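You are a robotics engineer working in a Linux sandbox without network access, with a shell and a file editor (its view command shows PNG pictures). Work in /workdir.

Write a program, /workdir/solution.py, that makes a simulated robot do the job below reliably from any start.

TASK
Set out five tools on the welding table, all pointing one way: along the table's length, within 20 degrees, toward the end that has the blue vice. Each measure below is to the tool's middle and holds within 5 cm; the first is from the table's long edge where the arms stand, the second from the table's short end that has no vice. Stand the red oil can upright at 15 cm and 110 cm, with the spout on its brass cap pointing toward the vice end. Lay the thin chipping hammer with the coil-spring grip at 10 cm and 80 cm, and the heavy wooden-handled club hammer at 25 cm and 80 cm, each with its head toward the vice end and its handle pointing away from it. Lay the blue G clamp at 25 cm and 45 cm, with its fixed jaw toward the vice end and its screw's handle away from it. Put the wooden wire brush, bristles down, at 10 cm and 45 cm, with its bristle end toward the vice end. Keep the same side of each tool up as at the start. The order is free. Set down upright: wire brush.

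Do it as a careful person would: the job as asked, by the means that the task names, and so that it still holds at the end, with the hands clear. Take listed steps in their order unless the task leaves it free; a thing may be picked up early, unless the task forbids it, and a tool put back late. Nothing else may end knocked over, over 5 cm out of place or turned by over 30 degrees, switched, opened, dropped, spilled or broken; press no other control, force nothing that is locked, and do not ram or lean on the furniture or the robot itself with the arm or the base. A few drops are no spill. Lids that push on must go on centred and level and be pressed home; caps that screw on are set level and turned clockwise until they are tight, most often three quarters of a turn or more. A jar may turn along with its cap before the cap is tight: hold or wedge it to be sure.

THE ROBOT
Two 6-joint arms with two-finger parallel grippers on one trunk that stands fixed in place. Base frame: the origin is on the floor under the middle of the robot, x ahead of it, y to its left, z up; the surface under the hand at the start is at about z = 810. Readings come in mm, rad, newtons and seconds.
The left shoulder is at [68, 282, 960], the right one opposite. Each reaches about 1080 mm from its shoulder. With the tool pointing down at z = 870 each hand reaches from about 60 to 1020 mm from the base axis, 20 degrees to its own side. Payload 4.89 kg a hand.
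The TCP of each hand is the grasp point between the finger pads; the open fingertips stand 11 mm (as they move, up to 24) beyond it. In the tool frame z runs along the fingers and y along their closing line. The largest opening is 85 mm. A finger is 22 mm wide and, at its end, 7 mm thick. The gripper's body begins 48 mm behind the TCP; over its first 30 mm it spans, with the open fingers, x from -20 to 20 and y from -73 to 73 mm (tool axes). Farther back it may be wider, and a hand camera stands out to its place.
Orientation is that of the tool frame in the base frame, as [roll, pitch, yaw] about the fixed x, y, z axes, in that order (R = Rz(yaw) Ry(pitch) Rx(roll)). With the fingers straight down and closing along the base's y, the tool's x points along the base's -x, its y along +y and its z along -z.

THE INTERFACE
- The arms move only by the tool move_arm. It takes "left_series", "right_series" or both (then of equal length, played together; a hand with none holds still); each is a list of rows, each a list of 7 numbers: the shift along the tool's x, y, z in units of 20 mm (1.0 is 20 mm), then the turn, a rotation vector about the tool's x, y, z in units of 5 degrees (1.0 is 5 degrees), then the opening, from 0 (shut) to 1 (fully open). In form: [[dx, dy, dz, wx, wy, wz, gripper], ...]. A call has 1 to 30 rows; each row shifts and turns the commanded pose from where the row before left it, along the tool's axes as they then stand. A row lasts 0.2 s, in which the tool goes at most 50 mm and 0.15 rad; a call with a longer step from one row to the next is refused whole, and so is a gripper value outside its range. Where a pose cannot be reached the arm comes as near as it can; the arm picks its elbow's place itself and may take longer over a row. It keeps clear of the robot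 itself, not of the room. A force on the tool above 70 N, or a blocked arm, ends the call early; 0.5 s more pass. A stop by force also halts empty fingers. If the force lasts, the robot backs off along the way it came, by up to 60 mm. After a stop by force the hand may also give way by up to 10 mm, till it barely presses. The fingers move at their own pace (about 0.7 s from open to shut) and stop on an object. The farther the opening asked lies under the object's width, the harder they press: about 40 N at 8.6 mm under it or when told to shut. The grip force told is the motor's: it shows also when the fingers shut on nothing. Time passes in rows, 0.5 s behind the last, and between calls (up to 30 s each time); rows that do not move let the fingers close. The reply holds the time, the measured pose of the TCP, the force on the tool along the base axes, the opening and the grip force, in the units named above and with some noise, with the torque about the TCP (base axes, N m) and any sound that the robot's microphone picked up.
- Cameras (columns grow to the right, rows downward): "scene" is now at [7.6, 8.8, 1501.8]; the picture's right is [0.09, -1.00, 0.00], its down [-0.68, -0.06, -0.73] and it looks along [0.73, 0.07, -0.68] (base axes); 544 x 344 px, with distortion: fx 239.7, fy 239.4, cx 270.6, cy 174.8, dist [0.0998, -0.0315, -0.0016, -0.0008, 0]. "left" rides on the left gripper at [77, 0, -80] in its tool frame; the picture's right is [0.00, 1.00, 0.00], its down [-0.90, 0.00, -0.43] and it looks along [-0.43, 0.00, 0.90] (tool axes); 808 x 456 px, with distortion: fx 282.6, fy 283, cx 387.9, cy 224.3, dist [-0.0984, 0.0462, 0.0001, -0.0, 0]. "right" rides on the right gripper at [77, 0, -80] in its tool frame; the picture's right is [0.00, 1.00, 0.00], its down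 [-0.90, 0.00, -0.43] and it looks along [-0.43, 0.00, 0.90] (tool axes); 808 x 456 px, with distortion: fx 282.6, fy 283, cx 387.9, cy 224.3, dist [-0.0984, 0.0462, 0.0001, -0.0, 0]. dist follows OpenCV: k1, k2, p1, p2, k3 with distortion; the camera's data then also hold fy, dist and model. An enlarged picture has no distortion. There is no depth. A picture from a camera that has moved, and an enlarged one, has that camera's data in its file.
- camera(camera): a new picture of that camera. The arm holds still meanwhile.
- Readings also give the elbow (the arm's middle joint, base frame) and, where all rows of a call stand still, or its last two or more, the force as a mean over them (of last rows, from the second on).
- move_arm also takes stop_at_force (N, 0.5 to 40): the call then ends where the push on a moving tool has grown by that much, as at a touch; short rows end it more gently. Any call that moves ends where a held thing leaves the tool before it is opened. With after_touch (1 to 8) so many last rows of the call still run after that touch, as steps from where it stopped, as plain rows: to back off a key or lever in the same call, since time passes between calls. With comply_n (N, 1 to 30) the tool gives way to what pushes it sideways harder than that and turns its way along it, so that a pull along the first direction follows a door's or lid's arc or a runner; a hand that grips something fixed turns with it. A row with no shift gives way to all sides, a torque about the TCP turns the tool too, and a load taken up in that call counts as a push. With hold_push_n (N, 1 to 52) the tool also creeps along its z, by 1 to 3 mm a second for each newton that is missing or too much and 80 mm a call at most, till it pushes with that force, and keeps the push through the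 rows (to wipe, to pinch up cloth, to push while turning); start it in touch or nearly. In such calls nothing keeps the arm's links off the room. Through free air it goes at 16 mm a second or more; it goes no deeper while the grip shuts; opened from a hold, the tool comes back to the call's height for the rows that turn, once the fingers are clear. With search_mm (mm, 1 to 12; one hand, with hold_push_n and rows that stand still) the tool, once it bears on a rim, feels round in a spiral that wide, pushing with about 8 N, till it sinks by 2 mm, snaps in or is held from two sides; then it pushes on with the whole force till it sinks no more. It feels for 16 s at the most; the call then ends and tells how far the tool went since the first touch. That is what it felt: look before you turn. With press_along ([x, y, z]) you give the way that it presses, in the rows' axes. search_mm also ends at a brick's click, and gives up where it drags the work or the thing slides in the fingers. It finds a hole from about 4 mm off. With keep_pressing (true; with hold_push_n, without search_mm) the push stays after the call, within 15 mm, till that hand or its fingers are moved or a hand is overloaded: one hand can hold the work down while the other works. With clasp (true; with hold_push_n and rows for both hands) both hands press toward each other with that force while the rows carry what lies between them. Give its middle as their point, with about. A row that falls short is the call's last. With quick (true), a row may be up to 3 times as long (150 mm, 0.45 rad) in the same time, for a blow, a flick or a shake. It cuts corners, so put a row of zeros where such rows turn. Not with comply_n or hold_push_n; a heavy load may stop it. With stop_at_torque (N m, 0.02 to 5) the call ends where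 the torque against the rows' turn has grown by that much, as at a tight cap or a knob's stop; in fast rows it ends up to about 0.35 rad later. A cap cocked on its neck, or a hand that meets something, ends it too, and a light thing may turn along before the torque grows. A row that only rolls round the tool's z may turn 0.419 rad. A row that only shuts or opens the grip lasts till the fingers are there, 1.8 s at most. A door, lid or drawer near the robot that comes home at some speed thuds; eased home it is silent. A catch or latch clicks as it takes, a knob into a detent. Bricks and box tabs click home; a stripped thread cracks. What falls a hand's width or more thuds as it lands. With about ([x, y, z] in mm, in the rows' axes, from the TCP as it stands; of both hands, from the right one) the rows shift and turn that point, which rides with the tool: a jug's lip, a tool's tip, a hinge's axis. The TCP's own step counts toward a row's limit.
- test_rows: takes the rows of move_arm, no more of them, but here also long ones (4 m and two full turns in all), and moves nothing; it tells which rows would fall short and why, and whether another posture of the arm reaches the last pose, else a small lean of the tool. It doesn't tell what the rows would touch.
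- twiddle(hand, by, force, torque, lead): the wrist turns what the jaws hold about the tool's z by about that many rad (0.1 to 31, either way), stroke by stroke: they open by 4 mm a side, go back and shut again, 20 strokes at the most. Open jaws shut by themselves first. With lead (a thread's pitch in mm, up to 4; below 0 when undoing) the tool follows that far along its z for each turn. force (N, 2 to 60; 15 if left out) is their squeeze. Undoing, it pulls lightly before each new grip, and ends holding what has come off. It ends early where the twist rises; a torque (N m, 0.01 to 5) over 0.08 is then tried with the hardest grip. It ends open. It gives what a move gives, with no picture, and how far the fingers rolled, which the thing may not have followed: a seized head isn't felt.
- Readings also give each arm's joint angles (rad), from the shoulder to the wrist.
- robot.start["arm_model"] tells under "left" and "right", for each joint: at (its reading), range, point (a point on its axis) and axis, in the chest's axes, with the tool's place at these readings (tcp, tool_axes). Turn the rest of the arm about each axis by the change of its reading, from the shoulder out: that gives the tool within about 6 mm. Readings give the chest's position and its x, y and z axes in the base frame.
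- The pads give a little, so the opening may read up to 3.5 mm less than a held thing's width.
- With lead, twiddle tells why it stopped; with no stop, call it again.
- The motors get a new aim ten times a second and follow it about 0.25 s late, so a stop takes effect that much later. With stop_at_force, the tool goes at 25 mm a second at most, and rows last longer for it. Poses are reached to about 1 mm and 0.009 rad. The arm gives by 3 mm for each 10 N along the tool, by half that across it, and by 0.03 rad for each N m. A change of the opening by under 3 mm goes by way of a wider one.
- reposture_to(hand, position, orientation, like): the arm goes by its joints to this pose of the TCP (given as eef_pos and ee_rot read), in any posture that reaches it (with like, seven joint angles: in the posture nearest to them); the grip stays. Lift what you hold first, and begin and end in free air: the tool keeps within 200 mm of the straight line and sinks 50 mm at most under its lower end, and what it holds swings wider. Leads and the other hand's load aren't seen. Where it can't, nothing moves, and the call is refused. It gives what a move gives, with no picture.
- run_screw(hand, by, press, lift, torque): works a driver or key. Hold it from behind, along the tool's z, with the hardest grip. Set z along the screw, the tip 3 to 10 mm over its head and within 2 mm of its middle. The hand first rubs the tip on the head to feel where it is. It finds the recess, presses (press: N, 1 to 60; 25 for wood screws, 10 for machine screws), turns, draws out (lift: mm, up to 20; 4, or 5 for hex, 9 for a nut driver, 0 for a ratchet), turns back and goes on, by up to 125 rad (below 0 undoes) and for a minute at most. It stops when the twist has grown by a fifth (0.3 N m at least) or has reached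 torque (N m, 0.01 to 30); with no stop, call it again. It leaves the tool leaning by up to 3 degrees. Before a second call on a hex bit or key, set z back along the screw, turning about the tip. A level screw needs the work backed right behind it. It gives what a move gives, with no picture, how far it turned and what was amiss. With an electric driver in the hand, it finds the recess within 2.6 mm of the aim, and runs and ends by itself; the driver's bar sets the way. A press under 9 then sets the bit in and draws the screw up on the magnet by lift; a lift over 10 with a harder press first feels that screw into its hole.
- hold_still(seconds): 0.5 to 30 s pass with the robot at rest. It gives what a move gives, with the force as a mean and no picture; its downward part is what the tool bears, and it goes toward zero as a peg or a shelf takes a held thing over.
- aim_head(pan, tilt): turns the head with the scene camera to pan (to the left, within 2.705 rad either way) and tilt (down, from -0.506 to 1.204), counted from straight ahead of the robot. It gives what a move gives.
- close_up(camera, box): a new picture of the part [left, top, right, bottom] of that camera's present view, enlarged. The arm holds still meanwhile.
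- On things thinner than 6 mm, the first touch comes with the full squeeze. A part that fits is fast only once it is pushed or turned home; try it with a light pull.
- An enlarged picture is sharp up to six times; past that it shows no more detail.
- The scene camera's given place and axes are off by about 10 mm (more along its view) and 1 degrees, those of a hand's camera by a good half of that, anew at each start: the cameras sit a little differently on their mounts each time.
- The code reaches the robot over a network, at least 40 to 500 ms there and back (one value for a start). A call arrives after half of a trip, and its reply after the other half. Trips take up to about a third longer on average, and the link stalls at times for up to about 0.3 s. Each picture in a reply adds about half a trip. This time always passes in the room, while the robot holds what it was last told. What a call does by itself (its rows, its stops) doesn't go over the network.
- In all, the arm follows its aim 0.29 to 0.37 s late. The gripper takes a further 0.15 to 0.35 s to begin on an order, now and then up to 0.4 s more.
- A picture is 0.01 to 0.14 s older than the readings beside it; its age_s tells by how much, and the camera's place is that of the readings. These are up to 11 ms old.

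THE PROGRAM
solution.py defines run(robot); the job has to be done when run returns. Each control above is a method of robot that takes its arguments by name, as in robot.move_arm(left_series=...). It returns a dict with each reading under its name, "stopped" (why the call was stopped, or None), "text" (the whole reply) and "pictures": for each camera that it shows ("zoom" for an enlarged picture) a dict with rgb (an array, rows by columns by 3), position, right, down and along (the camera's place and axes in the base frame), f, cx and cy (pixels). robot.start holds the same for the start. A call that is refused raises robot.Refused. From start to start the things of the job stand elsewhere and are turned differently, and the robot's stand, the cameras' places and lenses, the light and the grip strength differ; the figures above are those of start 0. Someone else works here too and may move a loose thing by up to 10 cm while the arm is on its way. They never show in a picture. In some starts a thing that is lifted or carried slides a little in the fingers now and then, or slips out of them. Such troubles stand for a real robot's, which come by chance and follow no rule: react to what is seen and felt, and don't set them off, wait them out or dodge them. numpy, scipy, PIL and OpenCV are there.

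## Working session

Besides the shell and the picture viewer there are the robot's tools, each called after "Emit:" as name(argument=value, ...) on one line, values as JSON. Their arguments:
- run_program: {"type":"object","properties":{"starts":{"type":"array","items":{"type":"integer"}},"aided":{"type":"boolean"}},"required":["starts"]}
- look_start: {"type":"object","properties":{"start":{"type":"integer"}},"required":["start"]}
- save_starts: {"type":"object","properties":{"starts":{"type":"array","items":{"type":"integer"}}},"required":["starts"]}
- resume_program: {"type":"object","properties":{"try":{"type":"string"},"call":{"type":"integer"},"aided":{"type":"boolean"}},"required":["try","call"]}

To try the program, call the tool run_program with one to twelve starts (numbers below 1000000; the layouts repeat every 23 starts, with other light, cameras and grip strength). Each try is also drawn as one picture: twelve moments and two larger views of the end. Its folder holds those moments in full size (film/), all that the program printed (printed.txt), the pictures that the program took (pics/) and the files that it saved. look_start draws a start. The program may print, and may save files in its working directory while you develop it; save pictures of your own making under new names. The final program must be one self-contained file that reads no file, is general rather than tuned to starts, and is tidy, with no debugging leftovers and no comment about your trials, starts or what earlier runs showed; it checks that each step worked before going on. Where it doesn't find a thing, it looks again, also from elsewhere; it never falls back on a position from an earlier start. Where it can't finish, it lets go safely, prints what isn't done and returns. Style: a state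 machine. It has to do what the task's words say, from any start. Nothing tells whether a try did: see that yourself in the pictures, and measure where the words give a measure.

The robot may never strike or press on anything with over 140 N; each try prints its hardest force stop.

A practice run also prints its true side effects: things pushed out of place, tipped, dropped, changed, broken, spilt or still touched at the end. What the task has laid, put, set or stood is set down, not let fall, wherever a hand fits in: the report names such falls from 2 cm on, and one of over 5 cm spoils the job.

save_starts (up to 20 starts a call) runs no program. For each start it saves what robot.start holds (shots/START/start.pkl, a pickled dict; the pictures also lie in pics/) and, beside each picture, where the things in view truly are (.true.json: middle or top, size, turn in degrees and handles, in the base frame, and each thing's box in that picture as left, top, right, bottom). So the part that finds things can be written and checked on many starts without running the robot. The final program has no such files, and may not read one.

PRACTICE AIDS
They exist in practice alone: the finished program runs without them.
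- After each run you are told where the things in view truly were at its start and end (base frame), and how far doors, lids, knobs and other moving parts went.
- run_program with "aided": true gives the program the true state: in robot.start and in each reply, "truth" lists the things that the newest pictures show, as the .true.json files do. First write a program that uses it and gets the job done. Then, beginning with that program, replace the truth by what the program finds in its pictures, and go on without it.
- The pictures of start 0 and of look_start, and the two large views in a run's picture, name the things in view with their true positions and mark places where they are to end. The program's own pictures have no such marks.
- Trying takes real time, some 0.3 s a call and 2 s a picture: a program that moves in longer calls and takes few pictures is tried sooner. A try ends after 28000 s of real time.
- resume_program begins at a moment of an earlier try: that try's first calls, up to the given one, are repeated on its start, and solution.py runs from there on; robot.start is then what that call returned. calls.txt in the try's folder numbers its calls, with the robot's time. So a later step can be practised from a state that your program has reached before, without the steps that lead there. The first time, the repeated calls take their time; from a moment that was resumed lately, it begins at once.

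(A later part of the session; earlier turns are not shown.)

View /workdir/runs/020_start20870/film.png

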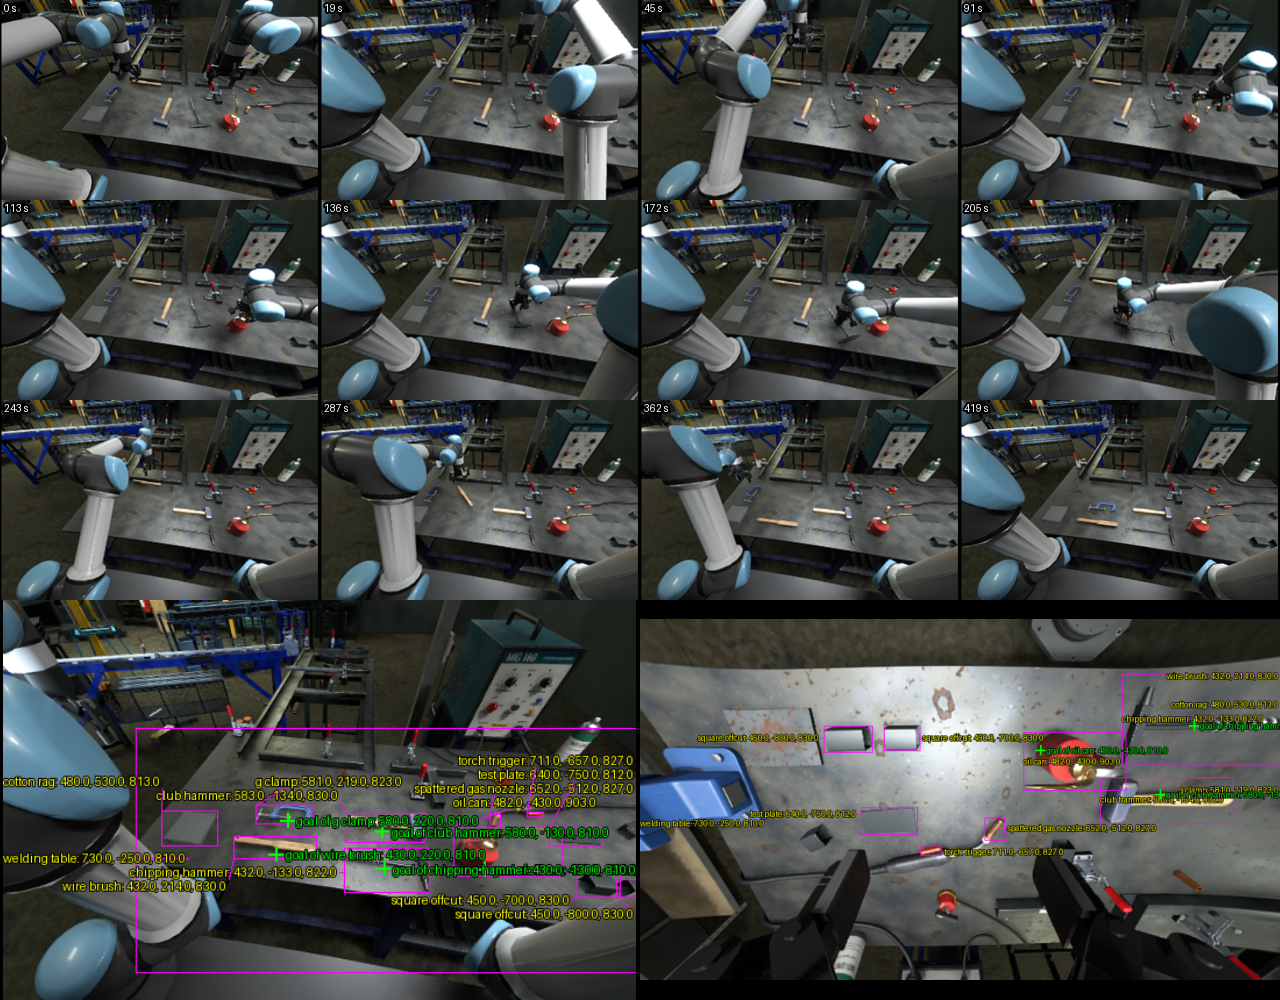

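View /workdir/runs/021_start23309/film.png

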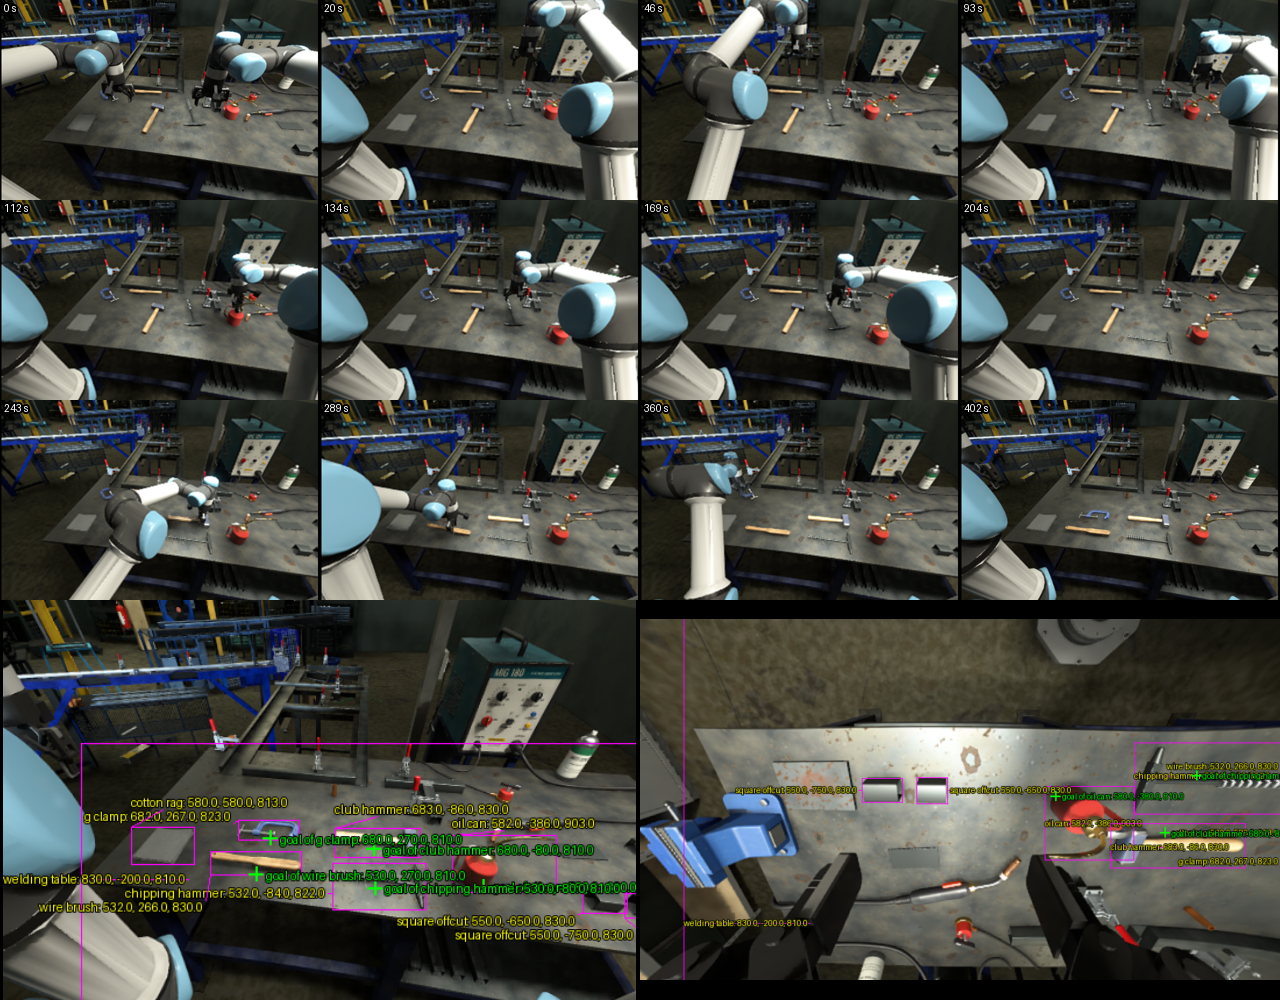

